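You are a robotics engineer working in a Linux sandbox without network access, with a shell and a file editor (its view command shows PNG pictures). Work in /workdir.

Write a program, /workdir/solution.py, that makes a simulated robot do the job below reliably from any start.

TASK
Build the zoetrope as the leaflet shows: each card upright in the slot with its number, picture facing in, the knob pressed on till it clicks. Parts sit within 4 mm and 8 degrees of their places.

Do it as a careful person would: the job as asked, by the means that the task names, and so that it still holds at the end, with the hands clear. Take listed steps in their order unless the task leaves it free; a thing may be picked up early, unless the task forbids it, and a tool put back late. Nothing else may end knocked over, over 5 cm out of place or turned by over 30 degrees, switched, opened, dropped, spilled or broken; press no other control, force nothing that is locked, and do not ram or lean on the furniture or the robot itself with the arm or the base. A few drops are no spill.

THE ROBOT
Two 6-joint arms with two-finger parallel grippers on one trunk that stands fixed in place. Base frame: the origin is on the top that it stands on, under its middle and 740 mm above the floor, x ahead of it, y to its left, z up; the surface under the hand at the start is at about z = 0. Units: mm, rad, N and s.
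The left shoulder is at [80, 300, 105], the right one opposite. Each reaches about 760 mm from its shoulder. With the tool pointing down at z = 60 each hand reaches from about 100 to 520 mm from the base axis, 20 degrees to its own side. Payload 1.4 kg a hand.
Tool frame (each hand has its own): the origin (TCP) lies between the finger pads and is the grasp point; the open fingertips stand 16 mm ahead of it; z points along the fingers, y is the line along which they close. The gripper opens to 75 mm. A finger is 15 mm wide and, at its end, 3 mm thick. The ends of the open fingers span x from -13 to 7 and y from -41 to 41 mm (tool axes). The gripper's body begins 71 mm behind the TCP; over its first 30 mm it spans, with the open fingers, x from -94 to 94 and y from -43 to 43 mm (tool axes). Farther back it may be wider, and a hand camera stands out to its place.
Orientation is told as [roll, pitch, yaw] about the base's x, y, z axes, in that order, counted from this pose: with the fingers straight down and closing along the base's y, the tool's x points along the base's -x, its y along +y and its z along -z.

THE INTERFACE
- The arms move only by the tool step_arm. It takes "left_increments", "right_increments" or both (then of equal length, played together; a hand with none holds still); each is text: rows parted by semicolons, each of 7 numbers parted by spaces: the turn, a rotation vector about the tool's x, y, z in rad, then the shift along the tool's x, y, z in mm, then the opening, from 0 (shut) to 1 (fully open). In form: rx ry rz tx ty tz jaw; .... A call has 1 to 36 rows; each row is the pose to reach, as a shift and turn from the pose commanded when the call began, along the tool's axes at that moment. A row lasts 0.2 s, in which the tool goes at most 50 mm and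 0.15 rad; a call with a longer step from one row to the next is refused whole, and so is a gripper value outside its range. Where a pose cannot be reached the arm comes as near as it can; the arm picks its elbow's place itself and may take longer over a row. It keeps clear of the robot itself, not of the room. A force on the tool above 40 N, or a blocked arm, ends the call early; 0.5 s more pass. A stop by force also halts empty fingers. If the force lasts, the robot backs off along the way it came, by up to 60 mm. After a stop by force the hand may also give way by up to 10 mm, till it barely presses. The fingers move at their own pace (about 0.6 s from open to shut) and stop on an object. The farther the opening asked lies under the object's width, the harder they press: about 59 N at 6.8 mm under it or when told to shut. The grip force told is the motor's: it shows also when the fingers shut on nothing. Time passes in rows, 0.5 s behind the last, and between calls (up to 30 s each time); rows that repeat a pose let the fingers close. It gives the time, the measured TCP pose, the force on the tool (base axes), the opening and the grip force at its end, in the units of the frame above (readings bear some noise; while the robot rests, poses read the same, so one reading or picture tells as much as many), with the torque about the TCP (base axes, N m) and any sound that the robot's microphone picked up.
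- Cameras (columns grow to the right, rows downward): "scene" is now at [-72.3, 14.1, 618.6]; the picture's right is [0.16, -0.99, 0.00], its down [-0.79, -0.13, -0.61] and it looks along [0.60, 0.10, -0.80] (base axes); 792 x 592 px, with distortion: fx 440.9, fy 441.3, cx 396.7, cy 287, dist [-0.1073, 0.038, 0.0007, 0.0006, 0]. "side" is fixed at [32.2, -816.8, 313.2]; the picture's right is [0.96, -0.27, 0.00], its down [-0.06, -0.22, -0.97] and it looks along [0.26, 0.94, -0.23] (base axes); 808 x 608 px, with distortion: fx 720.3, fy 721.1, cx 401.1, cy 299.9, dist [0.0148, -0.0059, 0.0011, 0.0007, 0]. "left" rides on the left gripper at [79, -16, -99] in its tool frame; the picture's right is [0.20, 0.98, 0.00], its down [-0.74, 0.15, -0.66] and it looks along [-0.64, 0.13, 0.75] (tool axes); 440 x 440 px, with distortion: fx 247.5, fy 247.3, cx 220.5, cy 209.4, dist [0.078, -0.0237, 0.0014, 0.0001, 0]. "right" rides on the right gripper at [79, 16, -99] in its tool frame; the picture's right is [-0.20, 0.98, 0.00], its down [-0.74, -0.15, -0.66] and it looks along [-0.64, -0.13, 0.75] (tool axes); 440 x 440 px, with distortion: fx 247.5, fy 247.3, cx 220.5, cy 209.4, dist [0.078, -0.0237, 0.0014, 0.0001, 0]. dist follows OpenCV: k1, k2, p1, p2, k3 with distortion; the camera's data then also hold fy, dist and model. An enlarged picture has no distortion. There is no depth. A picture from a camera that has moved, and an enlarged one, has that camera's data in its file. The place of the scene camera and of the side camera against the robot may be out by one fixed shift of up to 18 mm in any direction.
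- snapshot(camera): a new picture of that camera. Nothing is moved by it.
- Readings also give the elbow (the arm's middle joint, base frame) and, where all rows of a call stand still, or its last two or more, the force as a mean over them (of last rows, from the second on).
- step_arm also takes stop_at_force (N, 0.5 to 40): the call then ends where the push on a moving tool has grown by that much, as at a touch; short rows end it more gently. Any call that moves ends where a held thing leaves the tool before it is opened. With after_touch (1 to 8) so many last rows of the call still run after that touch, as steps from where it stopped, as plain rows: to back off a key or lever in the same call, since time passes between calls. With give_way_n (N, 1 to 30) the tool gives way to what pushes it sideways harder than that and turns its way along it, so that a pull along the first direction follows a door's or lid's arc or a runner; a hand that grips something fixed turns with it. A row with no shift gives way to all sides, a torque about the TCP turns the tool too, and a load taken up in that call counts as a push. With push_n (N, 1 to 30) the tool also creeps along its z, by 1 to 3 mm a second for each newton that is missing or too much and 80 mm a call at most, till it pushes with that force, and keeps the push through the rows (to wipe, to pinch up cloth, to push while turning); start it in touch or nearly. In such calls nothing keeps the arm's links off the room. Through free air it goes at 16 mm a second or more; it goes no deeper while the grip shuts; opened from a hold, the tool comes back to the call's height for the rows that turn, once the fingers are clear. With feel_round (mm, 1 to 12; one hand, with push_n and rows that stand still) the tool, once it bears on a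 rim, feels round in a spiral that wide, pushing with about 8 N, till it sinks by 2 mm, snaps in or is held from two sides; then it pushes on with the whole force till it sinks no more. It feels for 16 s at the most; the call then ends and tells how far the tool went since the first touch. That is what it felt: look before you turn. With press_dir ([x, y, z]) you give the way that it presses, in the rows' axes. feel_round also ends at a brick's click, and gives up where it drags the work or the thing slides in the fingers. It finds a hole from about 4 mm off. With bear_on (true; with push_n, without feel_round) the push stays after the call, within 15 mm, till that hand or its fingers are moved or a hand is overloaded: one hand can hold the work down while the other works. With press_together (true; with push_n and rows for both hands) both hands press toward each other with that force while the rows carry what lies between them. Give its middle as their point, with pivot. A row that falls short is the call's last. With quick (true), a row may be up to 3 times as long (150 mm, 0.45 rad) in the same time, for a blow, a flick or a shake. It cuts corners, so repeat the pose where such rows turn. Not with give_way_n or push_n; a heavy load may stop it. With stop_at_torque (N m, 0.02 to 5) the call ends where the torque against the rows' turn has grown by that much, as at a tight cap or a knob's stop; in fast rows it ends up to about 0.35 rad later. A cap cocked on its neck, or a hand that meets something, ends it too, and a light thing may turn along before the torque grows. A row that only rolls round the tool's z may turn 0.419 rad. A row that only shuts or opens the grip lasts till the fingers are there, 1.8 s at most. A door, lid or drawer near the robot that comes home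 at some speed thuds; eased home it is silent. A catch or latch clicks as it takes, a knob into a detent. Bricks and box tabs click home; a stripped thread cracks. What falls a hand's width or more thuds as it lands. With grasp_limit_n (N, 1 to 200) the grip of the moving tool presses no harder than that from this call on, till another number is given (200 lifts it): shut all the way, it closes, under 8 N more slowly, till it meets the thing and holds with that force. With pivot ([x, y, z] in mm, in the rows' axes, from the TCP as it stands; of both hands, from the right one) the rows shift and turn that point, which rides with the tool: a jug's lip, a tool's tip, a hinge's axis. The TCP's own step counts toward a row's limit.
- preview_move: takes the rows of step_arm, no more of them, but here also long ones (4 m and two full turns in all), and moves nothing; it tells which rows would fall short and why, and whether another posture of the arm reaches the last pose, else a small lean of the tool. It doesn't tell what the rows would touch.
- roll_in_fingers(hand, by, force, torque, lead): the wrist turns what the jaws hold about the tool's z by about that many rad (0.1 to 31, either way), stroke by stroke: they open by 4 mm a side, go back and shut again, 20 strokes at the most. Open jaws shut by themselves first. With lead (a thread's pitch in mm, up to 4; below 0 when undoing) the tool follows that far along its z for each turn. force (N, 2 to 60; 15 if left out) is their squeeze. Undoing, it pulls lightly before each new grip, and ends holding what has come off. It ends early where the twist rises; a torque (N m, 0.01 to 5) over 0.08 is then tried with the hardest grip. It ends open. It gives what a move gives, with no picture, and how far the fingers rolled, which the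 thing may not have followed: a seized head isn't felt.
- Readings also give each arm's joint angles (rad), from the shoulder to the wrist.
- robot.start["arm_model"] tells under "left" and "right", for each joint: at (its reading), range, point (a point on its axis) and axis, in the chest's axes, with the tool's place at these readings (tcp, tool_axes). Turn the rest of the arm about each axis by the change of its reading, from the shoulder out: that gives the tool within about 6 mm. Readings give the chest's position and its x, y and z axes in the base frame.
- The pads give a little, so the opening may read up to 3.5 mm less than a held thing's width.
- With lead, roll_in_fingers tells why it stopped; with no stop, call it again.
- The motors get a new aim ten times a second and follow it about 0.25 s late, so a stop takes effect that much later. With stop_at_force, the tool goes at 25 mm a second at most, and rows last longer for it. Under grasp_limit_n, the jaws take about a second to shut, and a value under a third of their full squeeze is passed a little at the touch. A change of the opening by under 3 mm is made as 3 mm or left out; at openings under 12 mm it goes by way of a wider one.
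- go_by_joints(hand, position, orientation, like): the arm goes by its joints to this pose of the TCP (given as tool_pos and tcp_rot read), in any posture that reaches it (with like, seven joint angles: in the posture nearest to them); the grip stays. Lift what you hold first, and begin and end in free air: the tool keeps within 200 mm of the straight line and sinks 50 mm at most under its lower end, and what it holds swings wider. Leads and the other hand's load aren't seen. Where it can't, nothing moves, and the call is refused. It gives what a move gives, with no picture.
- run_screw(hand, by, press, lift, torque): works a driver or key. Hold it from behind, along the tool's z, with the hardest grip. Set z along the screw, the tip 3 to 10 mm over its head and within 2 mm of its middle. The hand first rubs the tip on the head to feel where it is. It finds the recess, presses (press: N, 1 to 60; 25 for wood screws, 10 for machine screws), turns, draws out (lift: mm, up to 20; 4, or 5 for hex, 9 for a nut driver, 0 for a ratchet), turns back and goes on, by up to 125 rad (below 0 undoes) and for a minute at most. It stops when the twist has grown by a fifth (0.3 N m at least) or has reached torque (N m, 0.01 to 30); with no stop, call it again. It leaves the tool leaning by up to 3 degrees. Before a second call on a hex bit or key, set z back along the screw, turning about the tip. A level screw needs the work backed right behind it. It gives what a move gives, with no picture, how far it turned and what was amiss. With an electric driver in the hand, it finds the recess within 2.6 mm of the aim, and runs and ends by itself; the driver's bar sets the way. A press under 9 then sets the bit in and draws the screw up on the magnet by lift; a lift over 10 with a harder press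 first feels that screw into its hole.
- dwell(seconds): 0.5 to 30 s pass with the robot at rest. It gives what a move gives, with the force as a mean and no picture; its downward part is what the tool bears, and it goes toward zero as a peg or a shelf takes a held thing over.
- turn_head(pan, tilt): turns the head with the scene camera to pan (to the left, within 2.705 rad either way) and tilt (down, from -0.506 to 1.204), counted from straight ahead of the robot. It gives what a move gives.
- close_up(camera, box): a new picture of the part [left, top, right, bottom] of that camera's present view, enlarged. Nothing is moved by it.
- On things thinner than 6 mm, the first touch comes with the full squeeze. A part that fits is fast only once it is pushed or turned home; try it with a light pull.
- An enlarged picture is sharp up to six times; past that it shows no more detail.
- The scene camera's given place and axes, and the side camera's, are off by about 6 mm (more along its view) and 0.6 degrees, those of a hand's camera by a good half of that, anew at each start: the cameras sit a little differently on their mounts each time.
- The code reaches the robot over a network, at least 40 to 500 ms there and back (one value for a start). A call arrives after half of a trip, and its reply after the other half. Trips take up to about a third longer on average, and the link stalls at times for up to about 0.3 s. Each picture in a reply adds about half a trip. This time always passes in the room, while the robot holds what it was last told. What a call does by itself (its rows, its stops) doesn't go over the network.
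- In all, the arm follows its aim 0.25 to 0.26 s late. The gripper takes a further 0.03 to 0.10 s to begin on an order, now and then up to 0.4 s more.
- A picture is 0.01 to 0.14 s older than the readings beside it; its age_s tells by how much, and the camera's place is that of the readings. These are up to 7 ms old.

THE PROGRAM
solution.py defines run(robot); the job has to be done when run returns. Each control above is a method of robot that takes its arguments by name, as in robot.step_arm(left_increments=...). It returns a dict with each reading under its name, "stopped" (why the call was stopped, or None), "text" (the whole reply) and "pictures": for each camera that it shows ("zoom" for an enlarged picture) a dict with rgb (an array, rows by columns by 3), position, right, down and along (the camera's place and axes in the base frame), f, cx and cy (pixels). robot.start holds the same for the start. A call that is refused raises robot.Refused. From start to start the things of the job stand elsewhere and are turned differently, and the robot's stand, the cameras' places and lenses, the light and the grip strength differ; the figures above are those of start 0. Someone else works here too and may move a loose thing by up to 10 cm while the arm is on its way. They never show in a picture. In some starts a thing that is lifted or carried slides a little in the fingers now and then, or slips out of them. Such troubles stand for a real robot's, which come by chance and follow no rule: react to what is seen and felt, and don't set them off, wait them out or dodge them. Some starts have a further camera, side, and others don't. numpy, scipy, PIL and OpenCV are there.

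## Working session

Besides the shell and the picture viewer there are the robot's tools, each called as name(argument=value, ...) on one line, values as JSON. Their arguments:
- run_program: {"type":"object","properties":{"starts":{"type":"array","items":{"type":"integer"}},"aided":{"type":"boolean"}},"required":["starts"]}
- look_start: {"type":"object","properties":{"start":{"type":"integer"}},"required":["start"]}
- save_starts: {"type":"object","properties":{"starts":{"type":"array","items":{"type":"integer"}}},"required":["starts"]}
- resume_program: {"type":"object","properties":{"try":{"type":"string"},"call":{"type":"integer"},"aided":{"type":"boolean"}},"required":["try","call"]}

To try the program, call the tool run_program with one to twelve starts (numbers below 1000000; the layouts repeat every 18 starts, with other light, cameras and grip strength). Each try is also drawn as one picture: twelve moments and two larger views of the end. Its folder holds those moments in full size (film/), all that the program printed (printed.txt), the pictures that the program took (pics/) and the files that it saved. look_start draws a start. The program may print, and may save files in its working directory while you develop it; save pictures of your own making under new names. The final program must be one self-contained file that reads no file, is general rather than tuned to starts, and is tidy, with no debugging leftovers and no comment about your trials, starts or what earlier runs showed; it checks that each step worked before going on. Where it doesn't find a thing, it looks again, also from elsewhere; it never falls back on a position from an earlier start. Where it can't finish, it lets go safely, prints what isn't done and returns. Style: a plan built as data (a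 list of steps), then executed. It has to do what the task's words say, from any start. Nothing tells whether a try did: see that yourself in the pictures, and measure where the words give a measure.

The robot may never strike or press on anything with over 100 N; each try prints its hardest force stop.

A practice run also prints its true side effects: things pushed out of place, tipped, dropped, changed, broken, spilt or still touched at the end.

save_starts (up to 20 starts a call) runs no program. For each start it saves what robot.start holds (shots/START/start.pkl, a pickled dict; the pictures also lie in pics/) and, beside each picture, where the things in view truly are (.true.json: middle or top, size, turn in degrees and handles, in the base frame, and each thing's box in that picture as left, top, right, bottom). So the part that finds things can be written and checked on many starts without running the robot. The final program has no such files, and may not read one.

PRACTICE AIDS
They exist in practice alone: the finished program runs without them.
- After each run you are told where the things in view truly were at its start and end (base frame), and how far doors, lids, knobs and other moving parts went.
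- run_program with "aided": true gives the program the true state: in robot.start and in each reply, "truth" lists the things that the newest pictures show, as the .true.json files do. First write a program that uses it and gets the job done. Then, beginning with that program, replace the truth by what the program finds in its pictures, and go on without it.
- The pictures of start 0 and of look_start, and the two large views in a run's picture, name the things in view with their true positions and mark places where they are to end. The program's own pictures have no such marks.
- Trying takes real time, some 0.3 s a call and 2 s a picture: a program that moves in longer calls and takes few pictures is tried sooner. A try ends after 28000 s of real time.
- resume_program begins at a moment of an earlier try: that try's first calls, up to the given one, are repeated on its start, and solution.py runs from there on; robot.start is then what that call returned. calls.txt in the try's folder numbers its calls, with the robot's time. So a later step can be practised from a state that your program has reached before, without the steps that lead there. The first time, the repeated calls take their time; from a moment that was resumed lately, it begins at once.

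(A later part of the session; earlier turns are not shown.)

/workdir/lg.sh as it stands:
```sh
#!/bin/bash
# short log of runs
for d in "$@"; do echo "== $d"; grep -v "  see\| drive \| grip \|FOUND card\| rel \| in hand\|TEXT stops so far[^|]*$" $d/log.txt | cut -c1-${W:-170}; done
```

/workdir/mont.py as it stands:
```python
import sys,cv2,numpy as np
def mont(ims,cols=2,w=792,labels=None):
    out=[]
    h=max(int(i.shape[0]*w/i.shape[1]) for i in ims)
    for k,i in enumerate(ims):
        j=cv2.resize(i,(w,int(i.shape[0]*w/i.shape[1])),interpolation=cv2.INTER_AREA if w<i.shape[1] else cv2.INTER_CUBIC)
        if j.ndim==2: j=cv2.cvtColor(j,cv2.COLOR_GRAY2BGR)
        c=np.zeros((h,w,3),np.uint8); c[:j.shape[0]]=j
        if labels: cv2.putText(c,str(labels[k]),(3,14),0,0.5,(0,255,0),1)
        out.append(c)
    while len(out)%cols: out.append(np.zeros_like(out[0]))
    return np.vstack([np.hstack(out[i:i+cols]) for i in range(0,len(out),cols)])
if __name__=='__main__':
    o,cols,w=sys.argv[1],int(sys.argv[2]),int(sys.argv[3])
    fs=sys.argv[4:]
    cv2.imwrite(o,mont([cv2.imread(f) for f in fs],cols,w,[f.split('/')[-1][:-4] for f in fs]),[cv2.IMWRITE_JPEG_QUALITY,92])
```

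run_program(starts=[24,28,30,31])

```text
start 24: the program ran to its end; ended at 748 s after 538 calls; force stops 0; side effects: zoetrope card12 is still touched; picture: runs/016_start24/film.png
truly, at the start (base frame, mm): bearing collar middle [110.0, -97.0, 6.0], turned -166.0 degrees; slotted disc middle [217.0, 152.0, 27.0], turned 130.0 degrees; spacer sleeve middle [432.0, 189.0, 26.0], turned 111.0 degrees; picture card middle [260.0, -305.0, 41.0], turned -90.0 degrees; picture card middle [260.0, -377.0, 41.0], turned -90.0 degrees; picture card middle [260.0, -449.0, 41.0], turned -90.0 degrees; picture card middle [260.0, -521.0, 41.0], turned -90.0 degrees; picture card middle [355.0, -305.0, 41.0], turned -90.0 degrees; picture card middle [355.0, -377.0, 41.0], turned -90.0 degrees; picture card middle [355.0, -449.0, 41.0], turned -90.0 degrees; picture card middle [355.0, -521.0, 41.0], turned -90.0 degrees; picture card middle [450.0, -305.0, 41.0], turned -90.0 degrees; picture card middle [450.0, -377.0, 41.0], turned -90.0 degrees; picture card middle [450.0, -449.0, 41.0], turned -90.0 degrees; picture card middle [450.0, -521.0, 41.0], turned -90.0 degrees; top ring middle [435.0, 20.0, 22.0], turned -90.0 degrees
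truly, at the end (base frame, mm): bearing collar middle [354.0, -169.0, 42.0], turned 152.0 degrees; slotted disc middle [354.0, -170.0, 65.0], turned -147.0 degrees; spacer sleeve middle [354.0, -170.0, 98.0], turned -171.0 degrees; picture card middle [318.0, -115.0, 83.0], turned 33.0 degrees; picture card middle [364.0, -239.0, 86.0], turned -176.0 degrees; picture card middle [410.0, -132.0, 83.0], turned -56.0 degrees; picture card middle [297.0, -207.0, 83.0], turned 124.0 degrees; picture card middle [123.0, -568.0, 225.0], turned -77.0 degrees; picture card middle [286.0, -174.0, 83.0], turned 93.0 degrees; picture card middle [384.0, -109.0, 83.0], turned -27.0 degrees; picture card middle [396.0, -232.0, 88.0], turned -146.0 degrees; picture card middle [421.0, -166.0, 83.0], turned -87.0 degrees; picture card middle [323.0, -231.0, 83.0], turned 154.0 degrees; picture card middle [350.0, -104.0, 83.0], turned 3.0 degrees; picture card middle [293.0, -140.0, 83.0], turned 63.0 degrees; top ring middle [435.0, 20.0, 22.0], turned -90.0 degrees
put the sleeve on the spindle: the sleeve is not where it was
stand card 3 in slot 3: the card 3 doesn't go into its slot
stand card 12 in slot 12: the right arm can't reach
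stand card 12 in slot 12: the right arm can't reach
stand card 12 in slot 12: the right arm can't reach
stand card 12 in slot 12: the right arm can't reach
stand card 12 in slot 12: the right arm can't reach
stand card 12 in slot 12: the right arm can't reach
Not done: stand card 12 in slot 12; put the ring on the spindle; put the washer on the spindle; press the knob

start 28: the program ran to its end; ended at 377 s after 301 calls; force stops 0; side effects: none; picture: runs/016_start28/film.png
truly, at the start (base frame, mm): bearing collar middle [139.0, 412.0, 6.0], turned 115.0 degrees; slotted disc middle [216.0, 593.0, 27.0], turned -53.0 degrees; spacer sleeve middle [493.0, 554.0, 26.0], turned -36.0 degrees; picture card middle [260.0, 95.0, 41.0], turned -90.0 degrees; picture card middle [260.0, 23.0, 41.0], turned -90.0 degrees; picture card middle [260.0, -49.0, 41.0], turned -90.0 degrees; picture card middle [260.0, -121.0, 41.0], turned -90.0 degrees; picture card middle [355.0, 95.0, 41.0], turned -90.0 degrees; picture card middle [355.0, 23.0, 41.0], turned -90.0 degrees; picture card middle [355.0, -49.0, 41.0], turned -90.0 degrees; picture card middle [355.0, -121.0, 41.0], turned -90.0 degrees; picture card middle [450.0, 95.0, 41.0], turned -90.0 degrees; picture card middle [450.0, 23.0, 41.0], turned -90.0 degrees; picture card middle [450.0, -49.0, 41.0], turned -90.0 degrees; picture card middle [450.0, -121.0, 41.0], turned -90.0 degrees; top ring middle [435.0, 420.0, 22.0], turned -90.0 degrees
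truly, at the end (base frame, mm): bearing collar middle [360.0, 230.0, 42.0], turned -19.0 degrees; slotted disc middle [360.0, 230.0, 65.0], turned 92.0 degrees; spacer sleeve middle [360.0, 230.0, 98.0], turned 148.0 degrees; picture card middle [260.0, 95.0, 41.0], turned -90.0 degrees; picture card middle [300.0, 262.0, 83.0], turned 62.0 degrees; picture card middle [260.0, -49.0, 41.0], turned -90.0 degrees; picture card middle [260.0, -121.0, 41.0], turned -90.0 degrees; picture card middle [355.0, 95.0, 41.0], turned -90.0 degrees; picture card middle [355.0, 23.0, 41.0], turned -90.0 degrees; picture card middle [355.0, -49.0, 41.0], turned -90.0 degrees; picture card middle [292.0, 228.0, 83.0], turned 92.0 degrees; picture card middle [450.0, 95.0, 41.0], turned -90.0 degrees; picture card middle [340.0, 366.0, 12.0], turned -145.0 degrees; picture card middle [450.0, -49.0, 41.0], turned -90.0 degrees; picture card middle [450.0, -121.0, 41.0], turned -90.0 degrees; top ring middle [435.0, 420.0, 22.0], turned -90.0 degrees
stand card 3 in slot 3: no hand can take the card 3 as it lies
stand card 3 in slot 3: the card 3 is not to be seen at its slot
stand card 3 in slot 3: no hand can take the card 3 as it lies
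stand card 3 in slot 3: no hand can take the card 3 as it lies
stand card 3 in slot 3: no hand can take the card 3 as it lies
stand card 3 in slot 3: no hand can take the card 3 as it lies
Not done: stand card 3 in slot 3; stand card 4 in slot 4; stand card 5 in slot 5; stand card 6 in slot 6; stan

start 30: the program ran to its end; ended at 465 s after 351 calls; force stops 0; side effects: none; picture: runs/016_start30/film.png
truly, at the start (base frame, mm): bearing collar middle [192.0, 217.0, 12.0], turned 28.0 degrees; slotted disc middle [290.0, 335.0, 27.0], turned -90.0 degrees; spacer sleeve middle [401.0, 354.0, 26.0], turned 116.0 degrees; picture card middle [260.0, -105.0, 41.0], turned -90.0 degrees; picture card middle [260.0, -177.0, 41.0], turned -90.0 degrees; picture card middle [260.0, -249.0, 41.0], turned -90.0 degrees; picture card middle [260.0, -321.0, 41.0], turned -90.0 degrees; picture card middle [355.0, -105.0, 41.0], turned -90.0 degrees; picture card middle [355.0, -177.0, 41.0], turned -90.0 degrees; picture card middle [355.0, -249.0, 41.0], turned -90.0 degrees; picture card middle [355.0, -321.0, 41.0], turned -90.0 degrees; picture card middle [450.0, -105.0, 41.0], turned -90.0 degrees; picture card middle [450.0, -177.0, 41.0], turned -90.0 degrees; picture card middle [450.0, -249.0, 41.0], turned -90.0 degrees; picture card middle [450.0, -321.0, 41.0], turned -90.0 degrees; top ring middle [435.0, 220.0, 22.0], turned -90.0 degrees
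truly, at the end (base frame, mm): bearing collar middle [360.0, 30.0, 42.0], turned 87.0 degrees; slotted disc middle [360.0, 30.0, 65.0], turned 18.0 degrees; spacer sleeve middle [360.0, 30.0, 98.0], turned -169.0 degrees; picture card middle [381.0, -34.0, 83.0], turned -162.0 degrees; picture card middle [374.0, 97.0, 83.0], turned -12.0 degrees; picture card middle [260.0, -249.0, 41.0], turned -90.0 degrees; picture card middle [425.0, 51.0, 83.0], turned -72.0 degrees; picture card middle [355.0, -105.0, 41.0], turned -90.0 degrees; picture card middle [428.0, 16.0, 83.0], turned -102.0 degrees; picture card middle [355.0, -249.0, 41.0], turned -90.0 degrees; picture card middle [339.0, 95.0, 83.0], turned 18.0 degrees; picture card middle [450.0, -105.0, 41.0], turned -90.0 degrees; picture card middle [406.0, 81.0, 83.0], turned -42.0 degrees; picture card middle [440.0, -207.0, 21.0], turned -144.0 degrees; picture card middle [412.0, -17.0, 83.0], turned -132.0 degrees; top ring middle [435.0, 220.0, 22.0], turned -90.0 degrees
put the collar on the spindle: the collar is not where it was
put the collar on the spindle: the collar is not where it was
stand card 8 in slot 8: the right arm stopped: stopped in row 9 (right hand): the held thing left the tool; th
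stand card 8 in slot 8: no hand can take the card 8 as it lies
stand card 8 in slot 8: no hand can take the card 8 as it lies
stand card 8 in slot 8: no hand can take the card 8 as it lies
stand card 8 in slot 8: no hand can take the card 8 as it lies
stand card 8 in slot 8: no hand can take the card 8 as it lies
Not done: stand card 8 in slot 8; stand card 9 in slot 9; stand card 10 in slot 10; stand card 11 in slot 11;

start 31: the program ran to its end; ended at 81 s after 57 calls; force stops 0; side effects: none; picture: runs/016_start31/film.png
truly, at the start (base frame, mm): bearing collar middle [35.0, 153.0, 6.0], turned -59.0 degrees; slotted disc middle [231.0, 365.0, 27.0], turned 63.0 degrees; spacer sleeve middle [403.0, 302.0, 26.0], turned 20.0 degrees; picture card middle [210.0, -155.0, 41.0], turned -90.0 degrees; picture card middle [210.0, -227.0, 41.0], turned -90.0 degrees; picture card middle [210.0, -299.0, 41.0], turned -90.0 degrees; picture card middle [210.0, -371.0, 41.0], turned -90.0 degrees; picture card middle [305.0, -155.0, 41.0], turned -90.0 degrees; picture card middle [305.0, -227.0, 41.0], turned -90.0 degrees; picture card middle [305.0, -299.0, 41.0], turned -90.0 degrees; picture card middle [305.0, -371.0, 41.0], turned -90.0 degrees; picture card middle [400.0, -155.0, 41.0], turned -90.0 degrees; picture card middle [400.0, -227.0, 41.0], turned -90.0 degrees; picture card middle [400.0, -299.0, 41.0], turned -90.0 degrees; picture card middle [400.0, -371.0, 41.0], turned -90.0 degrees; top ring middle [385.0, 170.0, 22.0], turned -90.0 degrees
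truly, at the end (base frame, mm): bearing collar middle [35.0, 153.0, 6.0], turned -59.0 degrees; slotted disc middle [231.0, 365.0, 27.0], turned 63.0 degrees; spacer sleeve middle [403.0, 302.0, 26.0], turned 20.0 degrees; picture card middle [210.0, -155.0, 41.0], turned -90.0 degrees; picture card middle [210.0, -227.0, 41.0], turned -90.0 degrees; picture card middle [210.0, -299.0, 41.0], turned -90.0 degrees; picture card middle [210.0, -371.0, 41.0], turned -90.0 degrees; picture card middle [305.0, -155.0, 41.0], turned -90.0 degrees; picture card middle [305.0, -227.0, 41.0], turned -90.0 degrees; picture card middle [305.0, -299.0, 41.0], turned -90.0 degrees; picture card middle [305.0, -371.0, 41.0], turned -90.0 degrees; picture card middle [400.0, -155.0, 41.0], turned -90.0 degrees; picture card middle [400.0, -227.0, 41.0], turned -90.0 degrees; picture card middle [400.0, -299.0, 41.0], turned -90.0 degrees; picture card middle [400.0, -371.0, 41.0], turned -90.0 degrees; top ring middle [385.0, 170.0, 22.0], turned -90.0 degrees
put the collar on the spindle: the right arm stopped: out of reach
put the collar on the spindle: the right arm stopped: out of reach
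put the collar on the spindle: the right arm stopped: out of reach
put the collar on the spindle: the right arm has no clear way
put the collar on the spindle: the right arm stopped: out of reach
put the collar on the spindle: the right arm stopped: out of reach
Not done: put the collar on the spindle; put the disc on the spindle; put the sleeve on the spindle; stand car
```

```bash
cd /workdir && ./lg.sh runs/016_start24 runs/016_start28 | grep -v "SAVED [0-4] "
```

```text
== runs/016_start24
 32 FOUND disc [214.6 147.3  26.7] tilt 0 yaw 130
 36 FOUND ring [433.5  14.4  21.8] tilt 0 yaw -90
 38 FOUND collar [ 107.5 -103.1    5.7] tilt 0 yaw 0
 39 FOUND sleeve [430.5 183.7  26.1] tilt 0 yaw -0
 40 FOUND knob [ 121.  -151.2    9.8] tilt 70 yaw 30
 41 FOUND washer [251.5 -65.8  15. ] tilt 0 yaw 0
 45 PICK collar right cost 7.7 lean 25 at [ 110.8 -100.2   -0.3] q [ 1.4 -0.4  2.6  0.6 -0.2 -0.6] to [ 363.3 -173.3   35.8] [ 0.4  0.   2.1  0.6 -0.  -0.1]
 69 SAVED 5 real 110 sim 76 cpu 13
 69 PICK disc right cost 5.0 lean 35 at [217.1 149.9   9.6] q [ 1.2  0.4  1.7  0.4  0.  -0. ] to [ 361.2 -173.4   47.6] [ 0.4 -0.2  2.2  0.5 -0.1 -0.1]
 95 SAVED 6 real 171 sim 120 cpu 17
 95 PICK sleeve left cost 6.6 lean 45 at [433.6 186.6   9.7] q [-0.2  0.1  2.3  0.1 -0.2 -0.2] to [ 361.6 -172.2   81.8] [-1.   0.6  1.3  0.5 -0.1 -0. ]
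 98 PRINT put the sleeve on the spindle: the sleeve is not where it was
101 FOUND sleeve [343.  159.6  26.1] tilt 0 yaw -0
101 PICK sleeve right cost 5.3 lean 35 at [342.7 159.6   9.7] q [1.  0.7 1.3 0.5 0.  0. ] to [ 363.2 -174.7   81.8] [ 0.4 -0.2  2.1  0.6 -0.1 -0.2]
128 SAVED 7 real 233 sim 172 cpu 20
128 PICK card 1 right cost 5.6 lean 20 at [ 356.1 -526.5    9.5] q [-0.6  0.3  1.7  0.9 -0.3 -0.9] to [ 297.4 -156.7   50.9] [ 0.5 -0.1  2.   1.   0.3  0.8]
148 SAVED 8 real 278 sim 205 cpu 22
148 PICK card 2 right cost 5.5 lean 15 at [ 260.2 -382.5    9.8] q [-0.4 -0.2  2.2  1.  -0.2 -1.2] to [ 314.6 -126.6   51.1] [0.6 0.1 1.8 1.  0.1 0.2]
167 SAVED 9 real 334 sim 237 cpu 25
167 PICK card 3 right cost 6.8 lean 15 at [ 450.9 -384.1    9.6] q [-0.2  0.5  1.4  1.2 -0.2 -1.4] to [ 346.3 -109.1   50.8] [ 0.6  0.2  1.7  1.  -0.1 -0.4]
246 PRINT stand card 3 in slot 3: the card 3 doesn't go into its slot
270 SAVED 10 real 640 sim 345 cpu 39
270 PICK card 4 right cost 5.4 lean 20 at [ 258.8 -525.5   10.6] q [-0.8  0.   2.   0.8 -0.2 -0.7] to [ 365.4 -107.5   51.2] [ 0.6  0.2  1.6  1.  -0.2 -0.7]
288 SAVED 11 real 697 sim 374 cpu 41
288 PICK card 5 right cost 7.8 lean 15 at [ 355.  -383.    10.5] q [-0.3  0.1  1.9  1.  -0.2 -1.3] to [ 398.4 -121.3   51.1] [ 0.5  0.4  1.4  1.2 -0.2 -1.2]
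314 SAVED 12 real 754 sim 408 cpu 44
314 TURN 120
324 PICK card 6 right cost 6.2 lean 30 at [ 449.3 -529.1   10.4] q [-0.4  0.6  1.3  1.  -0.5 -1.1] to [ 302.4 -133.3   51.1] [ 0.5 -0.2  2.1  0.7  0.2  0.3]
356 SAVED 13 real 893 sim 471 cpu 49
356 PICK card 7 right cost 6.4 lean 10 at [ 260.1 -309.    10.5] q [-0.1 -0.3  2.3  1.1 -0.1 -1.5] to [ 335.6 -109.9   50.6] [ 0.6  0.2  1.6  1.1 -0.  -0.3]
381 SAVED 14 real 962 sim 508 cpu 53
381 PICK card 8 right cost 7.0 lean 20 at [ 450.3 -455.9   10.3] q [-0.3  0.5  1.4  1.1 -0.3 -1.2] to [ 369.6 -107.6   51.2] [ 0.6  0.2  1.6  1.  -0.2 -0.8]
399 SAVED 15 real 1013 sim 537 cpu 55
399 PICK card 9 right cost 7.6 lean 20 at [ 354.7 -454.6   10.4] q [-0.4  0.2  1.8  1.  -0.3 -1.1] to [ 401.4 -123.    51.3] [ 0.5  0.4  1.4  1.2 -0.3 -1.2]
419 SAVED 16 real 1064 sim 566 cpu 57
419 TURN 105
429 PICK card 10 right cost 5.1 lean 15 at [ 259.6 -453.2   10.6] q [-0.6 -0.1  2.1  1.  -0.2 -0.9] to [ 319.2 -118.4   50.3] [ 0.6  0.1  1.8  1.   0.  -0. ]
458 SAVED 17 real 1199 sim 630 cpu 62
458 PICK card 11 right cost 7.4 lean 15 at [ 451.  -311.3   10.5] q [-0.   0.5  1.4  1.2 -0.2 -1.6] to [ 343.9 -108.1   50.4] [ 0.6  0.2  1.7  1.  -0.1 -0.4]
477 SAVED 18 real 1252 sim 661 cpu 65
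477 PICK card 12 right cost 7.9 lean 10 at [ 355.4 -310.4   10.6] q [-0.1  0.1  1.9  1.1 -0.1 -1.5] to [ 378.9 -110.5   50.6] [ 0.5  0.4  1.4  1.2 -0.1 -0.8]
530 PRINT stand card 12 in slot 12: the right arm can't reach
531 PRINT stand card 12 in slot 12: the right arm can't reach
532 PRINT stand card 12 in slot 12: the right arm can't reach
533 PRINT stand card 12 in slot 12: the right arm can't reach
534 PRINT stand card 12 in slot 12: the right arm can't reach
535 PRINT stand card 12 in slot 12: the right arm can't reach
536 SAVED 19 real 1537 sim 734 cpu 73
536 PRINT Not done: stand card 12 in slot 12; put the ring on the spindle; put the washer on the spindle; press the knob on till it clicks
538 END
== runs/016_start28
 40 FOUND disc [220.6 592.7  26.8] tilt 0 yaw -53
 44 FOUND ring [439.1 419.2  21.9] tilt 0 yaw -90
 56 FOUND collar [144.4 412.8   5.8] tilt 0 yaw -0
 81 FOUND sleeve [499.3 554.5  26.2] tilt 0 yaw 0
 91 FOUND knob [149.9 345.4   4.6] tilt 21 yaw 60
 95 FOUND washer [256.8 342.3  15.4] tilt 0 yaw 0
 99 PICK collar left cost 9.4 lean 20 at [143.4 415.7  -0.1] q [ 0.6  0.1  2.3  1.1  0.2 -0.5] to [363.  232.1  35.9] [-0.6  0.1  2.2  0.9  0.3 -1.8]
128 SAVED 5 real 203 sim 149 cpu 27
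128 PICK disc left cost 4.9 lean 30 at [219.3 596.   10.7] q [ 1.1 -0.   2.2  0.4  0.   0.2] to [361.2 232.1  48.5] [-0.2 -0.2  2.2  0.6 -0.1  0. ]
167 SAVED 6 real 273 sim 194 cpu 32
167 PICK sleeve left cost 5.2 lean 35 at [497.3 555.9  10.6] q [ 0.5  0.6  1.5  0.5 -0.1  0. ] to [361.3 232.5  82.8] [-0.2 -0.2  2.2  0.6 -0.1  0. ]
190 SAVED 7 real 316 sim 221 cpu 34
190 PICK card 1 right cost 8.1 lean 45 at [ 355.1 -120.3   10.5] q [0.3 0.1 2.  0.7 0.8 1.2] to [409.4 184.3  52. ] [ 1.   0.8  0.9  0.6 -0.1 -0.1]
220 SAVED 8 real 373 sim 254 cpu 37
220 TURN -135
243 PICK card 2 left cost 6.3 lean 10 at [257.9  24.   10.1] q [-0.9  0.3  1.7  1.  -0.1 -0.5] to [300.6 264.5  51.7] [-0.1 -0.1  2.   1.2  0.1  1.2]
262 SAVED 9 real 488 sim 325 cpu 42
262 PRINT stand card 3 in slot 3: no hand can take the card 3 as it lies
273 PICK card 3 left cost 6.9 lean 30 at [450.5  22.4  10. ] q [-0.5  0.7  1.2  1.1 -0.5 -0.9] to [325.2 289.7  51.7] [-0.1 -0.3  2.2  0.9  0.3  0.7]
288 PRINT stand card 3 in slot 3: the card 3 is not to be seen at its slot
293 PRINT stand card 3 in slot 3: no hand can take the card 3 as it lies
296 PRINT stand card 3 in slot 3: no hand can take the card 3 as it lies
298 PRINT stand card 3 in slot 3: no hand can take the card 3 as it lies
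300 PRINT stand card 3 in slot 3: no hand can take the card 3 as it lies
300 SAVED 10 real 554 sim 369 cpu 49
300 PRINT Not done: stand card 3 in slot 3; stand card 4 in slot 4; stand card 5 in slot 5; stand card 6 in slot 6; stand card 7 in slot 7; stand card 8 in slot 8; stand 
301 END
```

```bash
cd /workdir && W=330 ./lg.sh runs/016_start30 runs/016_start31 | grep -v "SAVED [0-4] "
```

```text
== runs/016_start30
 27 FOUND disc [290.  345.7  26.8] tilt 0 yaw -90
 29 FOUND ring [434.8 230.   21.9] tilt 0 yaw -90
 31 FOUND collar [191.  227.   12.6] tilt 137 yaw -74
 32 FOUND sleeve [401.1 364.3  26.2] tilt 0 yaw -0
 33 FOUND knob [142.1 102.4  12.3] tilt 0 yaw 0
 35 FOUND washer [252.4 151.6  15.7] tilt 0 yaw 0
 39 PICK collar left cost 8.3 lean 40 at [194.9 215.8  17. ] q [-0.8 -0.2  2.4  1.   0.1 -0.8] to [364.4  33.3  35.6] [-0.7  0.1  2.1  0.3 -0.  -0.1]
 42 PRINT put the collar on the spindle: the collar is not where it was
 49 FOUND collar [197.4 218.7  10.9] tilt 144 yaw -74
 51 PICK collar left cost 12.8 lean 55 at [196.7 215.3  15.7] q [-0.6 -0.7  2.7  0.8 -0.1 -0.8] to [364.9  32.3  35.6] [-0.8  0.   2.4 -0.1  0.2  0.2]
 55 PRINT put the collar on the spindle: the collar is not where it was
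 58 FOUND collar [195.7 217.2  15. ] tilt 36 yaw 179
 58 PICK collar left cost 8.9 lean 30 at [199.2 217.7  10.2] q [-0.4 -0.4  2.5  0.9  0.   0.6] to [365.9  32.1  35.5] [-0.4  0.4  1.8  0.9 -0.5  1.7]
 90 SAVED 5 real 144 sim 118 cpu 17
 90 PICK disc left cost 5.7 lean 30 at [298.2 336.6   9.8] q [ 0.3 -0.3  2.5  0.7 -0.4 -0.8] to [367.8  31.4  47.7] [-0.7  0.2  1.8  0.6 -0.  -0.1]
116 SAVED 6 real 195 sim 152 cpu 21
116 PICK sleeve left cost 5.0 lean 30 at [411.  352.6   9.8] q [ 0.2  0.1  2.1  0.5 -0.1 -0.1] to [369.1  29.2  81.9] [-0.7  0.2  1.7  0.8 -0.  -0.1]
141 SAVED 7 real 237 sim 183 cpu 23
141 PICK card 1 right cost 10.4 lean 30 at [ 361.4 -323.8   10. ] q [-0.2  0.2  1.8  1.3  0.5  1.8] to [434.1  11.6  51.4] [0.6 0.6 1.1 1.  0.3 0.6]
164 SAVED 8 real 289 sim 213 cpu 25
164 PICK card 2 right cost 6.1 lean 25 at [ 265.2 -179.3    9.8] q [ 0.4 -0.2  2.2  1.   0.4  1.1] to [415.4 -20.3  50.9] [0.7 0.4 1.3 0.9 0.1 0.1]
183 SAVED 9 real 332 sim 239 cpu 27
183 PICK card 3 right cost 7.2 lean 25 at [ 456.2 -180.1    9.5] q [0.2 0.5 1.4 1.2 0.5 1.3] to [385.2 -37.   50.8] [ 0.7  0.3  1.5  0.9 -0.1 -0.4]
201 SAVED 10 real 375 sim 264 cpu 29
201 PICK card 4 right cost 8.8 lean 15 at [ 263.1 -324.2    9.7] q [-0.1 -0.2  2.2  1.2  0.3  1.7] to [349.2 -38.   50.7] [ 0.7  0.4  1.4  1.2 -0.2 -1. ]
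220 SAVED 11 real 425 sim 294 cpu 31
220 TURN 120
233 PICK card 5 right cost 7.4 lean 35 at [ 359.8 -180.4    9.6] q [0.2 0.1 1.9 1.  0.6 1.3] to [432.7  10.1  51. ] [0.6 0.5 1.3 0.9 0.4 0.6]
258 SAVED 12 real 523 sim 349 cpu 34
258 PICK card 6 right cost 10.5 lean 20 at [ 454.4 -325.8    9.4] q [-0.1  0.5  1.4  1.3  0.4  1.7] to [414.7 -20.7  50.6] [0.7 0.5 1.2 1.1 0.1 0.1]
287 SAVED 13 real 595 sim 385 cpu 37
287 PICK card 7 right cost 5.5 lean 25 at [ 265.  -107.7    9.6] q [ 0.7 -0.1  2.1  0.8  0.4  0.9] to [387.7 -37.   49.6] [ 0.7  0.3  1.5  0.9 -0.1 -0.4]
308 SAVED 14 real 640 sim 411 cpu 39
308 PICK card 8 right cost 8.8 lean 20 at [ 454.2 -253.9    9.3] q [0.1 0.5 1.4 1.2 0.4 1.5] to [351.7 -38.6  50.3] [ 0.8  0.3  1.5  1.1 -0.3 -1. ]
317 STOPPED stopped in row 9 (right hand): the held thing left the tool; the commanded pose is now the measured one
317 TEXT heard: thud | stopped in row 9 (right hand): the held thing left the tool; the commanded pose is now the measured one ['stopped', 'text', 'heard', 'stopped in row 9 (right hand)', 'pictures']
317 PRINT stand card 8 in slot 8: the right arm stopped: stopped in row 9 (right hand): the held thing left the tool; the commanded pose is now the measured one
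325 PRINT stand card 8 in slot 8: no hand can take the card 8 as it lies
331 PRINT stand card 8 in slot 8: no hand can take the card 8 as it lies
337 PRINT stand card 8 in slot 8: no hand can take the card 8 as it lies
343 PRINT stand card 8 in slot 8: no hand can take the card 8 as it lies
349 PRINT stand card 8 in slot 8: no hand can take the card 8 as it lies
349 SAVED 15 real 714 sim 430 cpu 56
349 PRINT Not done: stand card 8 in slot 8; stand card 9 in slot 9; stand card 10 in slot 10; stand card 11 in slot 11; stand card 12 in slot 12; put the ring on the spindle; put the washer on the spindle; press the knob on till it clicks
351 END
== runs/016_start31
 30 FOUND disc [229.3 356.   26.9] tilt 0 yaw 63
 32 FOUND ring [383.4 160.3  22. ] tilt 0 yaw -90
 35 FOUND collar [ 32.7 143.5   6. ] tilt 0 yaw 0
 36 FOUND sleeve [401.9 292.6  26.4] tilt 0 yaw -0
 37 FOUND knob [ 87.1 101.7  12.5] tilt 0 yaw -0
 38 FOUND washer [200.1  81.1  15.7] tilt 0 yaw -0
 42 PICK collar right cost 7.9 lean 25 at [ 36.2 152.5  -0.1] q [1.6 0.5 1.6 0.6 0.2 0.5] to [311.9 -20.9  35.8] [ 0.9  0.2  1.9  0.6 -0.  -0. ]
 44 TEXT right hand out of reach, approached as far as the arm can: row 14 (row 14: the arm would meet the robot's body; short by 4.0 mm and 0.017 rad) ['stopped', 'text', 'right hand out of reach, approached as far as the arm can', 'pictures']
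 44 PRINT put the collar on the spindle: the right arm stopped: out of reach
 45 PICK collar right cost 8.1 lean 35 at [ 36.2 152.5  -0.1] q [1.5 0.5 1.7 0.5 0.4 0.8] to [311.9 -20.9  35.8] [ 0.9  0.1  2.1  0.3 -0.  -0. ]
 48 TEXT right hand out of reach, approached as far as the arm can: row 2 (row 2: the arm would meet the robot's body; short by 9.0 mm and 0.0 rad) ['stopped', 'text', 'right hand out of reach, approached as far as the arm can', 'pictures']
 48 PRINT put the collar on the spindle: the right arm stopped: out of reach
 50 PICK collar right cost 8.2 lean 40 at [ 34.5 154.1  -0. ] q [1.5 0.4 1.9 0.2 0.4 0.5] to [309.7 -20.3  35.7] [ 0.9 -0.   2.2  0.2 -0.  -0. ]
 51 TEXT right hand out of reach, approached as far as the arm can: row 3 (row 3: the arm would meet the robot's body; short by 5.0 mm and 0.052 rad) ['stopped', 'text', 'right hand out of reach, approached as far as the arm can', 'pictures']
 51 PRINT put the collar on the spindle: the right arm stopped: out of reach
 53 PICK collar right cost 8.4 lean 25 at [ 34.5 154.1  -0. ] q [ 1.7  0.6  1.4  0.8 -0.3 -0.8] to [309.7 -20.3  35.7] [ 0.9  0.2  1.9  0.6 -0.  -0. ]
 53 PRINT put the collar on the spindle: the right arm has no clear way
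 53 PICK collar right cost 8.4 lean 30 at [ 34.5 154.1  -0. ] q [1.5 0.6 1.5 0.7 0.5 1. ] to [309.7 -20.3  35.7] [ 0.9  0.1  2.   0.5 -0.  -0. ]
 54 TEXT right hand out of reach, approached as far as the arm can: row 8 (row 8: the arm would meet the robot's body; short by 16.0 mm and 0.017 rad) ['stopped', 'text', 'right hand out of reach, approached as far as the arm can', 'pictures']
 54 PRINT put the collar on the spindle: the right arm stopped: out of reach
 55 PICK collar right cost 8.6 lean 20 at [ 34.5 154.1  -0. ] q [1.6 0.6 1.4 0.8 0.2 0.7] to [309.7 -20.3  35.7] [ 0.9  0.3  1.8  0.7 -0.  -0. ]
 56 TEXT right hand out of reach, approached as far as the arm can: row 1 (row 1: the arm would meet the robot's body; short by 7.0 mm and 0.07 rad) ['stopped', 'text', 'right hand out of reach, approached as far as the arm can', 'pictures']
 56 PRINT put the collar on the spindle: the right arm stopped: out of reach
 57 SAVED 5 real 96 sim 81 cpu 18
 57 PRINT Not done: put the collar on the spindle; put the disc on the spindle; put the sleeve on the spindle; stand card 1 in slot 1; stand card 2 in slot 2; stand card 3 in slot 3; stand card 4 in slot 4; stand card 5 in slot 5; stand card 6 in slot 6; stand card 7 in slot 7; stand card 8 in slot 8; stand card 9 in slot 9; sta
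 57 CRASH Traceback (most recent call last):
  File "solution.py", line 2064, in run
    try: _run(Counted(robot)); log('END')
         ~~~~^^^^^^^^^^^^^^^^
  File "solution.py", line 1971, in run
    builder.park(side)
    ~~~~~~~~~~~~^^^^^^
  File "solution.py", line 1072, in park
    self.travel(side, PARKED[side], **options)
    ~~~~~~~~~~~^^^^^^^^^^^^^^^^^^^^^^^^^^^^^^^
  File "solution.py", line 1067, in travel
    raise Trouble(f"the {side} arm has no clear way")
<run_path>.Trouble: the right arm has no clear way
```

```bash
cd /workdir && awk '$1>=167 && $1<=215' runs/016_start24/log.txt | cut -c1-190
```

```text
167   see right disc score 0.62/0.60 n 627 sur 0.1 step [-0.1 -0.2  0.2] [ 0.  -0.  -0.1] 0.06s
167   see+ right disc score 0.61/0.59 n 627 sur 0.0 step [-0.2 -0.2  0.3] [ 0.  -0.  -0.1] 0.06s
167   see right card 2 score 0.60/0.65 n 59 sur 0.2 step [0.1 0.3 0. ] [ 0.  -0.   0.4] 0.03s
167   see+ right card 2 score 0.64/0.68 n 59 sur 3.9 step [1.8 1.5 2.5] [-4.5  3.8  0.8] 0.09s
167  rel card 2 [ 0.1 -0.3 -0. ] r[-0.   0.1  0.3] 1.06
167 SAVED 9 real 334 sim 237 cpu 25
167 PICK card 3 right cost 6.8 lean 15 at [ 450.9 -384.1    9.6] q [-0.2  0.5  1.4  1.2 -0.2 -1.4] to [ 346.3 -109.1   50.8] [ 0.6  0.2  1.7  1.  -0.1 -0.4]
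168  drive right by [ 136.8 -256.3  -35.8] short [ 0.   0.1 -2. ] dq [ 0.1  5.   0.4 -0.6  0.3  1.6] F [-4.6, 1.6, -1.1] w 18.2 4.9s
169   see right card 3 score 0.73/0.76 n 105 sur 1.2 step [-0.4 -0.9 -0.1] [-0.2 -0.3 -0.8] 0.01s
169   see right board nothing
170  drive right by [ -1.   -0.4 -42.2] short [-0.7 -0.4 -0.5] dq [-1.5  0.4  1.4  1.3  0.1 -3.4] F [0.2, -0.5, 1.7] w 18.2 1.6s
171   see right card 3 score 0.79/0.82 n 104 sur 0.3 step [0.4 0.7 0.3] [-0.1 -0.  -0.1] 0.02s
171   see right board nothing
172  grip right 0 -> 2.3 33.2
173  drive right by [ 0.2 -0.1 30. ] short [ 0.7 -0.6  0.3] dq [-0.6 -2.9  3.2 -6.5 -0.9  0.1] F [-2.4, 0.9, -1.9] w 2.3 2.9s
174   see right card 3 score 0.86/0.86 n 85 sur 0.2 step [ 0.1 -0.3  0.3] [ 0.1 -0.   0.1] 0.02s
174  in hand [-0.2  0.9  0.1] r[ 0.1  0.1 -0.1]
175  drive right by [-113.   297.5   43.3] short [-0.  -0.2  0.7] dq [-0.4 -6.1  5.4 -5.1  0.1 -0.5] F [-0.3, -1.0, -1.7] w 2.3 11.1s
176   see right disc score 0.62/0.61 n 504 sur 0.4 step [0.2 1.2 0.3] [-0.2  0.2  0.3] 0.04s
176   see+ right disc score 0.62/0.61 n 504 sur 0.2 step [0.2 1.2 0.4] [-0.2  0.2  0.3] 0.03s
176   see right card 3 score 0.91/0.90 n 85 sur 0.0 step [ 0.1 -0.  -0. ] [ 0.   0.1 -0.1] 0.03s
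176  rel card 3 [22.8  0.4 29.4] r[ 0.2 -0.  -0.3] 1.32
177  drive right by [  5.6 -21.9 -16.8] short [-0.6 -0.5 -0.5] dq [-1.3  0.5  1.2  2.   1.9  0.1] F [-1.9, -0.6, -2.0] w 2.3 3.3s
178   see right disc score 0.65/0.64 n 500 sur 0.4 step [ 0.4 -0.6  0. ] [ 0.   0.1 -0. ] 0.03s
178   see+ right disc score 0.65/0.64 n 500 sur 0.3 step [ 0.4 -0.6  0.1] [ 0.   0.1 -0. ] 0.03s
178   see right card 3 score 0.57/0.37 n 54 sur 0.4 step [-0. -0.  0.] [-0.   0.1  0.3] 0.03s
178   see+ right card 3 score 0.68/0.58 n 51 sur 1.5 step [ 2.1  1.8 -0.9] [ 2.2 -3.4 -0.3] 0.11s
179   see scene disc score 0.64/0.63 n 481 sur 0.7 step [-0.1 -0.2  0.3] [-0.1 -0.1 -0.2] 0.07s
179   see+ scene disc score 0.64/0.64 n 481 sur 0.1 step [-0.1 -0.2  0.3] [-0.1 -0.1 -0.2] 0.04s
179   see scene card 3 score 0.62/0.46 n 66 sur 22.4 step [2.1 0.5 1.5] [ 0.2 -2.7 -0.3] 0.07s
180   see left disc score 0.58/0.56 n 351 sur 0.2 step [ 0.2 -0.3 -0.1] [-0.  -0.1  0.1] 0.03s
180   see+ left disc score 0.59/0.56 n 351 sur 0.1 step [ 0.2 -0.3 -0.1] [-0.  -0.1  0.1] 0.03s
180   see left card 3 score 0.75/0.76 n 107 sur 28.2 step [ 2.9  2.1 -0.9] [ 0.3 -2.4 -0.1] 0.03s
180  rel card 3 [ 1.6  0.8 11.4] r[ 0.8 -0.8 -0.6] 0.43
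181  drive right by [ 0.1 -0.7  1.3] short [ 0.4 -0.1  0.3] dq [ 1.1 -2.   1.7 -2.9 -3.8  1.2] F [4.4, 2.7, 2.1] w 2.3 2.5s
182   see right disc score 0.67/0.65 n 499 sur 2.6 step [0.  0.7 0.3] [ 0.  -0.1 -0.1] 0.04s
182   see+ right disc score 0.66/0.64 n 501 sur 1.1 step [0.  0.7 0.3] [ 0.  -0.1 -0.1] 0.03s
182   see right card 3 score 0.59/0.47 n 52 sur 14.5 step [ 0.7 -0.7 -0.2] [-1.1 -0.4  0.8] 0.02s
182   see+ right card 3 score 0.63/0.56 n 52 sur 0.5 step [ 1.6 -0.2  2.4] [-0.4 -0.4  0.4] 0.11s
182  rel card 3 [-0.5  0.8 12.3] r[0.2 0.3 0.3] 0.57
183  drive right by [  0.4   0.3 -11.8] short [ 0.1  0.9 -4.4] dq [ 3.  14.1 -0.6 -1.  -2.6 -2.9] F [1.1, 0.8, 11.1] w 2.3 5.7s
184   see right disc score 0.66/0.64 n 475 sur 18.1 step [-0.3 -0.6 -0.8] [-1.4  0.1 -0.4] 0.06s
184   see+ right disc score 0.67/0.66 n 472 sur 2.3 step [-0.2 -0.6 -0.9] [-1.6  0.1 -0.5] 0.03s
184   see right card 3 score 0.51/0.36 n 25 sur 0.2 step [ 0.1 -0.1 -0. ] [-0.1  0.  -0.1] 0.03s
184   see+ right card 3 score 0.64/0.48 n 26 sur 1.3 step [-0.  -1.3  3.9] [-1.5  1.3 -0.1] 0.11s
184  rel card 3 [-0.3 -0.5  6.3] r[-0.9 -1.1  0.4] 0.69
185  drive right by [0.1 1.6 6.3] short [-0.8 -0.1 -0.2] dq [ 0.9 -2.1  3.3 -0.  -1.2 -5.7] F [-4.1, -2.8, -2.5] w 2.3 5.2s
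186   see right disc score 0.66/0.63 n 496 sur 2.9 step [0.2 0.7 0.2] [ 0.6 -0.1 -0.2] 0.03s
186   see+ right disc score 0.66/0.64 n 497 sur 0.7 step [0.1 0.7 0.3] [ 0.6 -0.1 -0.2] 0.03s
186   see right card 3 score 0.58/0.43 n 52 sur 8.4 step [ 0.5 -0.5 -0.1] [-0.7 -0.3  0.6] 0.02s
186   see+ right card 3 score 0.61/0.47 n 31 sur 0.5 step [ 0.  -1.1 -0.2] [-1.2 -0.1 -0.5] 0.10s
187   see scene disc score 0.62/0.61 n 497 sur 2.1 step [-0.1 -0.3  0.1] [ 0.  -0.1  0.2] 0.06s
187   see+ scene disc score 0.62/0.61 n 496 sur 0.5 step [-0.  -0.4  0. ] [ 0.1 -0.1  0.3] 0.03s
187   see scene card 3 score 0.50/0.48 n 63 sur 4.1 step [0.2 0.  0.7] [ 0.3  0.4 -0.2] 0.05s
188   see left disc score 0.60/0.57 n 347 sur 0.9 step [ 0.1 -0.8 -0.3] [0.  0.1 0. ] 0.04s
188   see+ left disc score 0.60/0.58 n 347 sur 0.3 step [ 0.  -0.6 -0.1] [0.  0.1 0.1] 0.03s
188   see left card 3 score 0.69/0.48 n 108 sur 12.7 step [0.5 1.5 1.5] [ 0.1 -1.  -0.1] 0.03s
188  rel card 3 [-0.7 -1.1 12.6] r[-0.1  0.5  0.3] 0.39
189  drive right by [-0.9 -0.1  0.2] short [-0.5  0.5  0.2] dq [ 1.2 -2.9  3.  -2.4  1.2 -2.5] F [-1.1, -0.1, -2.4] w 2.3 2.1s
190   see right disc score 0.64/0.63 n 498 sur 13.0 step [ 0.3 -0.8  0.6] [ 0.4 -0.  -0.5] 0.06s
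190   see+ right disc score 0.65/0.63 n 509 sur 1.6 step [ 0.2 -0.7  0.8] [ 0.6  0.1 -0.5] 0.03s
190   see right card 3 score 0.60/0.43 n 53 sur 5.8 step [ 0.4 -0.3 -0. ] [-0.5 -0.4  0.4] 0.02s
190   see+ right card 3 score 0.62/0.50 n 56 sur 2.0 step [3.2 1.8 1.4] [ 2.2 -4.3 -0.5] 0.10s
190  rel card 3 [-0.1  0.3 11.9] r[0.1 0.4 0.6] 0.49
191  drive right by [  0.2  -0.3 -11.4] short [-1.5 -0.3 -4. ] dq [-0.7 10.8  1.4  5.   4.9 -1.3] F [0.2, 1.4, 13.5] w 2.3 6.7s
192   see right disc score 0.64/0.62 n 455 sur 26.9 step [-0.5 -0.6 -1.2] [-1.3  0.5 -1.8] 0.03s
192   see+ right disc score 0.65/0.64 n 457 sur 3.8 step [-0.5 -0.6 -1.2] [-1.6  0.6 -2.1] 0.03s
192   see right card 3 score 0.56/0.40 n 24 sur 0.2 step [ 0.  -0.1 -0. ] [-0.  0. -0.] 0.02s
192   see+ right card 3 score 0.59/0.40 n 24 sur 2.9 step [-7.9 -3.2  0.9] [-2.5  4.8  0.4] 0.11s
192  rel card 3 [ 0.1 -1.4  6.2] r[-1.5 -0.7  1.7] 0.62
193  drive right by [0.1 0.8 6.4] short [0.7 0.  0.1] dq [-3.3  5.8 -7.9  5.7  4.4 -0.1] F [-4.2, -3.3, -3.4] w 2.3 6.4s
194   see right disc score 0.66/0.64 n 510 sur 5.2 step [0.  0.5 0.9] [ 0.6 -0.3 -0.5] 0.03s
194   see+ right disc score 0.65/0.64 n 510 sur 0.7 step [0.  0.5 0.9] [ 0.7 -0.3 -0.5] 0.03s
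194   see right card 3 score 0.47/0.36 n 31 sur 0.0 step [ 0. -0. -0.] [-0.  0. -0.] 0.03s
194   see+ right card 3 score 0.59/0.55 n 42 sur 5.2 step [-5.  -1.6  0.7] [-1.1  4.4 -3.2] 0.13s
195   see scene disc score 0.64/0.63 n 495 sur 2.7 step [-0.5 -0.2  0.2] [-0.1 -0.2  0. ] 0.05s
195   see+ scene disc score 0.64/0.63 n 495 sur 0.5 step [-0.3 -0.3 -0. ] [-0.1 -0.3  0. ] 0.03s
195   see scene card 3 score 0.51/0.45 n 44 sur 5.3 step [-0.1  0.4  0.9] [0.9 0.1 0.5] 0.05s
196   see left disc score 0.58/0.56 n 326 sur 1.5 step [-0.1 -0.6 -0.3] [-0.   0.1 -0.1] 0.03s
196   see+ left disc score 0.58/0.56 n 326 sur 0.5 step [-0.2 -0.5 -0.3] [-0.   0.1 -0.1] 0.03s
196   see left card 3 score 0.11/0.09 n 95 sur 0.3 step [ 0.8 -0.2 -1.1] [0.  0.1 0. ] 0.04s
196  rel card 3 [ -0.8 -11.   12.8] r[-14.3  -0.1  -2.2] 2.31
197  drive right by [4.6 1.6 1.1] short [-0.1 -0.1 -0.7] dq [-0.3  5.3 -4.1  4.4  1.2  2.5] F [-5.3, -3.2, -2.6] w 2.3 10.3s
198   see right disc score 0.62/0.62 n 578 sur 8.2 step [-1.7 -1.6  0.1] [0.4 0.2 1.7] 0.06s
198   see+ right disc score 0.62/0.62 n 578 sur 2.4 step [-1.8 -1.6  0.2] [0.5 0.1 1.9] 0.04s
198   see right card 3 score 0.44/0.32 n 82 sur 3.9 step [0.1 0.1 0.3] [ 0.2 -0.3 -0.8] 0.02s
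198   see+ right card 3 score 0.77/0.57 n 60 sur 8.5 step [8.1 0.  0.7] [-1.3 -2.3  4.3] 0.15s
199   see scene disc score 0.63/0.62 n 498 sur 6.8 step [-0.6 -0.2  0.5] [-0.2 -0.   0.9] 0.05s
199   see+ scene disc score 0.63/0.62 n 499 sur 1.0 step [-0.5 -0.3  0.2] [-0.2 -0.1  1.1] 0.03s
199   see scene card 3 score 0.56/0.49 n 53 sur 9.9 step [-1.9 -1.3  2.8] [-0.9  0.6 -0.7] 0.04s
200   see left disc score 0.56/0.53 n 358 sur 2.2 step [-0.1 -0.4 -0.3] [-0.1  0.1  0.2] 0.03s
200   see+ left disc score 0.56/0.54 n 358 sur 0.4 step [-0.3 -0.2 -0.1] [-0.   0.1  0.4] 0.03s
200   see left card 3 score 0.26/0.24 n 99 sur 25.3 step [-5.9  0.2  6.8] [-0.5  2.2 -0.3] 0.03s
200  rel card 3 [-0.4 -2.2 16.9] r[6.9 2.4 1.7] 2.25
201  drive right by [-8.7 -4.  -3.9] short [-0.4  0.5  0.7] dq [ 0.6 -4.8  3.6 -3.5  1.9 -1.8] F [5.4, 2.6, 2.0] w 2.3 11.2s
202   see right disc score 0.63/0.62 n 518 sur 5.0 step [1.4 0.8 0.7] [-0.4 -0.1  1.4] 0.03s
202   see+ right disc score 0.63/0.62 n 519 sur 1.4 step [1.4 0.8 0.6] [-0.4 -0.2  1.5] 0.03s
202   see right card 3 score 0.55/0.51 n 40 sur 11.1 step [ 1.2 -0.8 -1.1] [-1.1 -0.5  0.2] 0.02s
202   see+ right card 3 score 0.72/0.63 n 38 sur 2.8 step [ 6.1  0.2 -0.7] [-0.4 -4.   1.8] 0.10s
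203   see scene disc score 0.63/0.62 n 491 sur 11.1 step [-0.6  0.3  0.7] [-0.6 -0.3  0.9] 0.05s
203   see+ scene disc score 0.63/0.62 n 492 sur 0.9 step [-0.2  0.1  0.2] [-0.8 -0.3  1. ] 0.03s
203   see scene card 3 score 0.73/0.73 n 41 sur 11.5 step [-1.6 -0.   0.8] [-0.2 -0.1 -1.2] 0.04s
204   see left disc score 0.60/0.57 n 359 sur 5.3 step [-0.5 -0.1  0. ] [-0.5  0.1  0.2] 0.04s
204   see+ left disc score 0.61/0.59 n 360 sur 1.0 step [-0.5 -0.3 -0. ] [-0.5  0.1  0.3] 0.03s
204   see left card 3 score 0.13/0.19 n 92 sur 3.6 step [ 0.  -0.2 -0.9] [-0.1 -0.7  0.2] 0.03s
204  rel card 3 [-1.6  0.4 12.1] r[-0.2  0.4 -1.9] 1.81
205  drive right by [0.3 1.3 0.7] short [0.1 0.8 0.4] dq [-0.3  0.5 -1.8 -0.5  5.   2.1] F [-5.1, -2.8, -1.4] w 2.3 6.7s
206   see right disc score 0.64/0.63 n 535 sur 5.3 step [-0.5  0.4 -1.1] [0.4 0.2 0. ] 0.03s
206   see+ right disc score 0.65/0.64 n 534 sur 0.7 step [-0.5  0.4 -1.1] [0.5 0.2 0.1] 0.03s
206   see right card 3 score 0.51/0.52 n 43 sur 2.8 step [ 0.5 -0.2 -0.1] [-0.4 -0.5  0.3] 0.02s
206   see+ right card 3 score 0.79/0.73 n 41 sur 2.7 step [ 5.3  0.7 -1.5] [-0.  -2.9  2.3] 0.10s
207   see scene disc score 0.64/0.63 n 482 sur 0.3 step [-0.1  0.1  0.1] [0.1 0.  0.2] 0.06s
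207   see+ scene disc score 0.64/0.63 n 482 sur 0.1 step [-0.2  0.1  0.1] [0.1 0.  0.2] 0.03s
207   see scene card 3 score 0.55/0.42 n 47 sur 11.1 step [-3.2  0.1  1.5] [ 0.2  0.9 -0.9] 0.04s
208   see left disc score 0.60/0.57 n 365 sur 1.4 step [ 0.4 -0.1 -0.2] [0.2 0.1 0.1] 0.03s
208   see+ left disc score 0.60/0.57 n 365 sur 0.3 step [ 0.3  0.  -0.1] [0.2 0.1 0.1] 0.03s
208   see left card 3 score 0.12/0.15 n 104 sur 3.7 step [-0.8  1.4  0.6] [ 0.2 -0.4  0.3] 0.03s
208  rel card 3 [-1.7 -3.2 12.5] r[-2.1  1.2  1.3] 1.95
209  drive right by [ -1.    0.3 -11.8] short [-0.   0.8 -5.7] dq [ 0.6 17.   1.  -1.7  1.2 -6.8] F [1.4, -1.6, 22.2] w 2.3 10.6s
210   see right disc score 0.49/0.47 n 510 sur 27.4 step [-1.7  1.1 -0.6] [-0.9  0.1  1.2] 0.03s
210   see+ right disc score 0.62/0.61 n 509 sur 7.4 step [-1.5  0.9 -1.7] [-1.8 -0.5  1.6] 0.03s
210   see right card 3 score 0.59/0.58 n 22 sur 0.9 step [ 0.1 -0.1 -0.1] [ 0.1 -0.2  0. ] 0.02s
210   see+ right card 3 score 0.71/0.70 n 26 sur 2.6 step [ 4.3 -0.3  0.3] [-1.1 -2.3  2. ] 0.10s
210  rel card 3 [-2.1 -3.9 10. ] r[-0.9 -2.1 -1.2] 1.87
211  drive right by [-4.   3.3  2.4] short [-3.5  1.1 -0.2] dq [ 3.8 -3.9  6.9  2.8  7.9 -5.1] F [-3.0, -3.9, -1.1] w 2.3 8.7s
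212   see right disc score 0.64/0.64 n 539 sur 8.2 step [-0.1  0.5  1.8] [0.6 0.3 0.7] 0.03s
212   see+ right disc score 0.64/0.63 n 538 sur 1.0 step [-0.2  0.5  2. ] [0.8 0.4 0.8] 0.03s
212   see right card 3 score 0.62/0.58 n 24 sur 0.0 step [ 0.1  0.  -0. ] [ 0.  -0.  -0.1] 0.02s
212   see+ right card 3 score 0.84/0.81 n 23 sur 1.6 step [-3.1 -1.5 -3.8] [-1.5  1.2  0.5] 0.10s
213   see scene disc score 0.63/0.63 n 475 sur 8.8 step [ 0.6 -0.6  1.4] [0.2 0.1 0.2] 0.05s
213   see+ scene disc score 0.64/0.63 n 490 sur 0.7 step [ 0.2 -0.4  2. ] [0.4 0.2 0.2] 0.03s
213   see scene card 3 nothing
214   see left disc score 0.60/0.56 n 380 sur 3.5 step [ 0.1 -0.6  0.3] [0.3 0.2 0. ] 0.03s
214   see+ left disc score 0.60/0.56 n 380 sur 0.3 step [-0.1 -0.3  0.5] [0.4 0.3 0. ] 0.03s
214   see left card 3 score 0.17/0.11 n 103 sur 3.6 step [-1.2  1.3  2.1] [ 0.3 -0.8 -0.3] 0.03s
214  rel card 3 [-2.3 -4.1 10.2] r[-0.5  1.  -0.8] 1.79
215  drive right by [-3.9  0.3  2.6] short [-2.3  1.   0.1] dq [-0.7 -2.6  4.2  1.7 12.7 -3.8] F [3.2, 1.4, -0.4] w 2.3 5.9s
```

```bash
cd /workdir && d=runs/016_start24/dbg; python3 mont.py v/a.png 3 520 $d/174.jpg $d/176.jpg $d/178.jpg $d/179.jpg $d/180.jpg $d/182.jpg $d/184.jpg $d/188.jpg $d/196.jpg
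```

```text
(no output)
```

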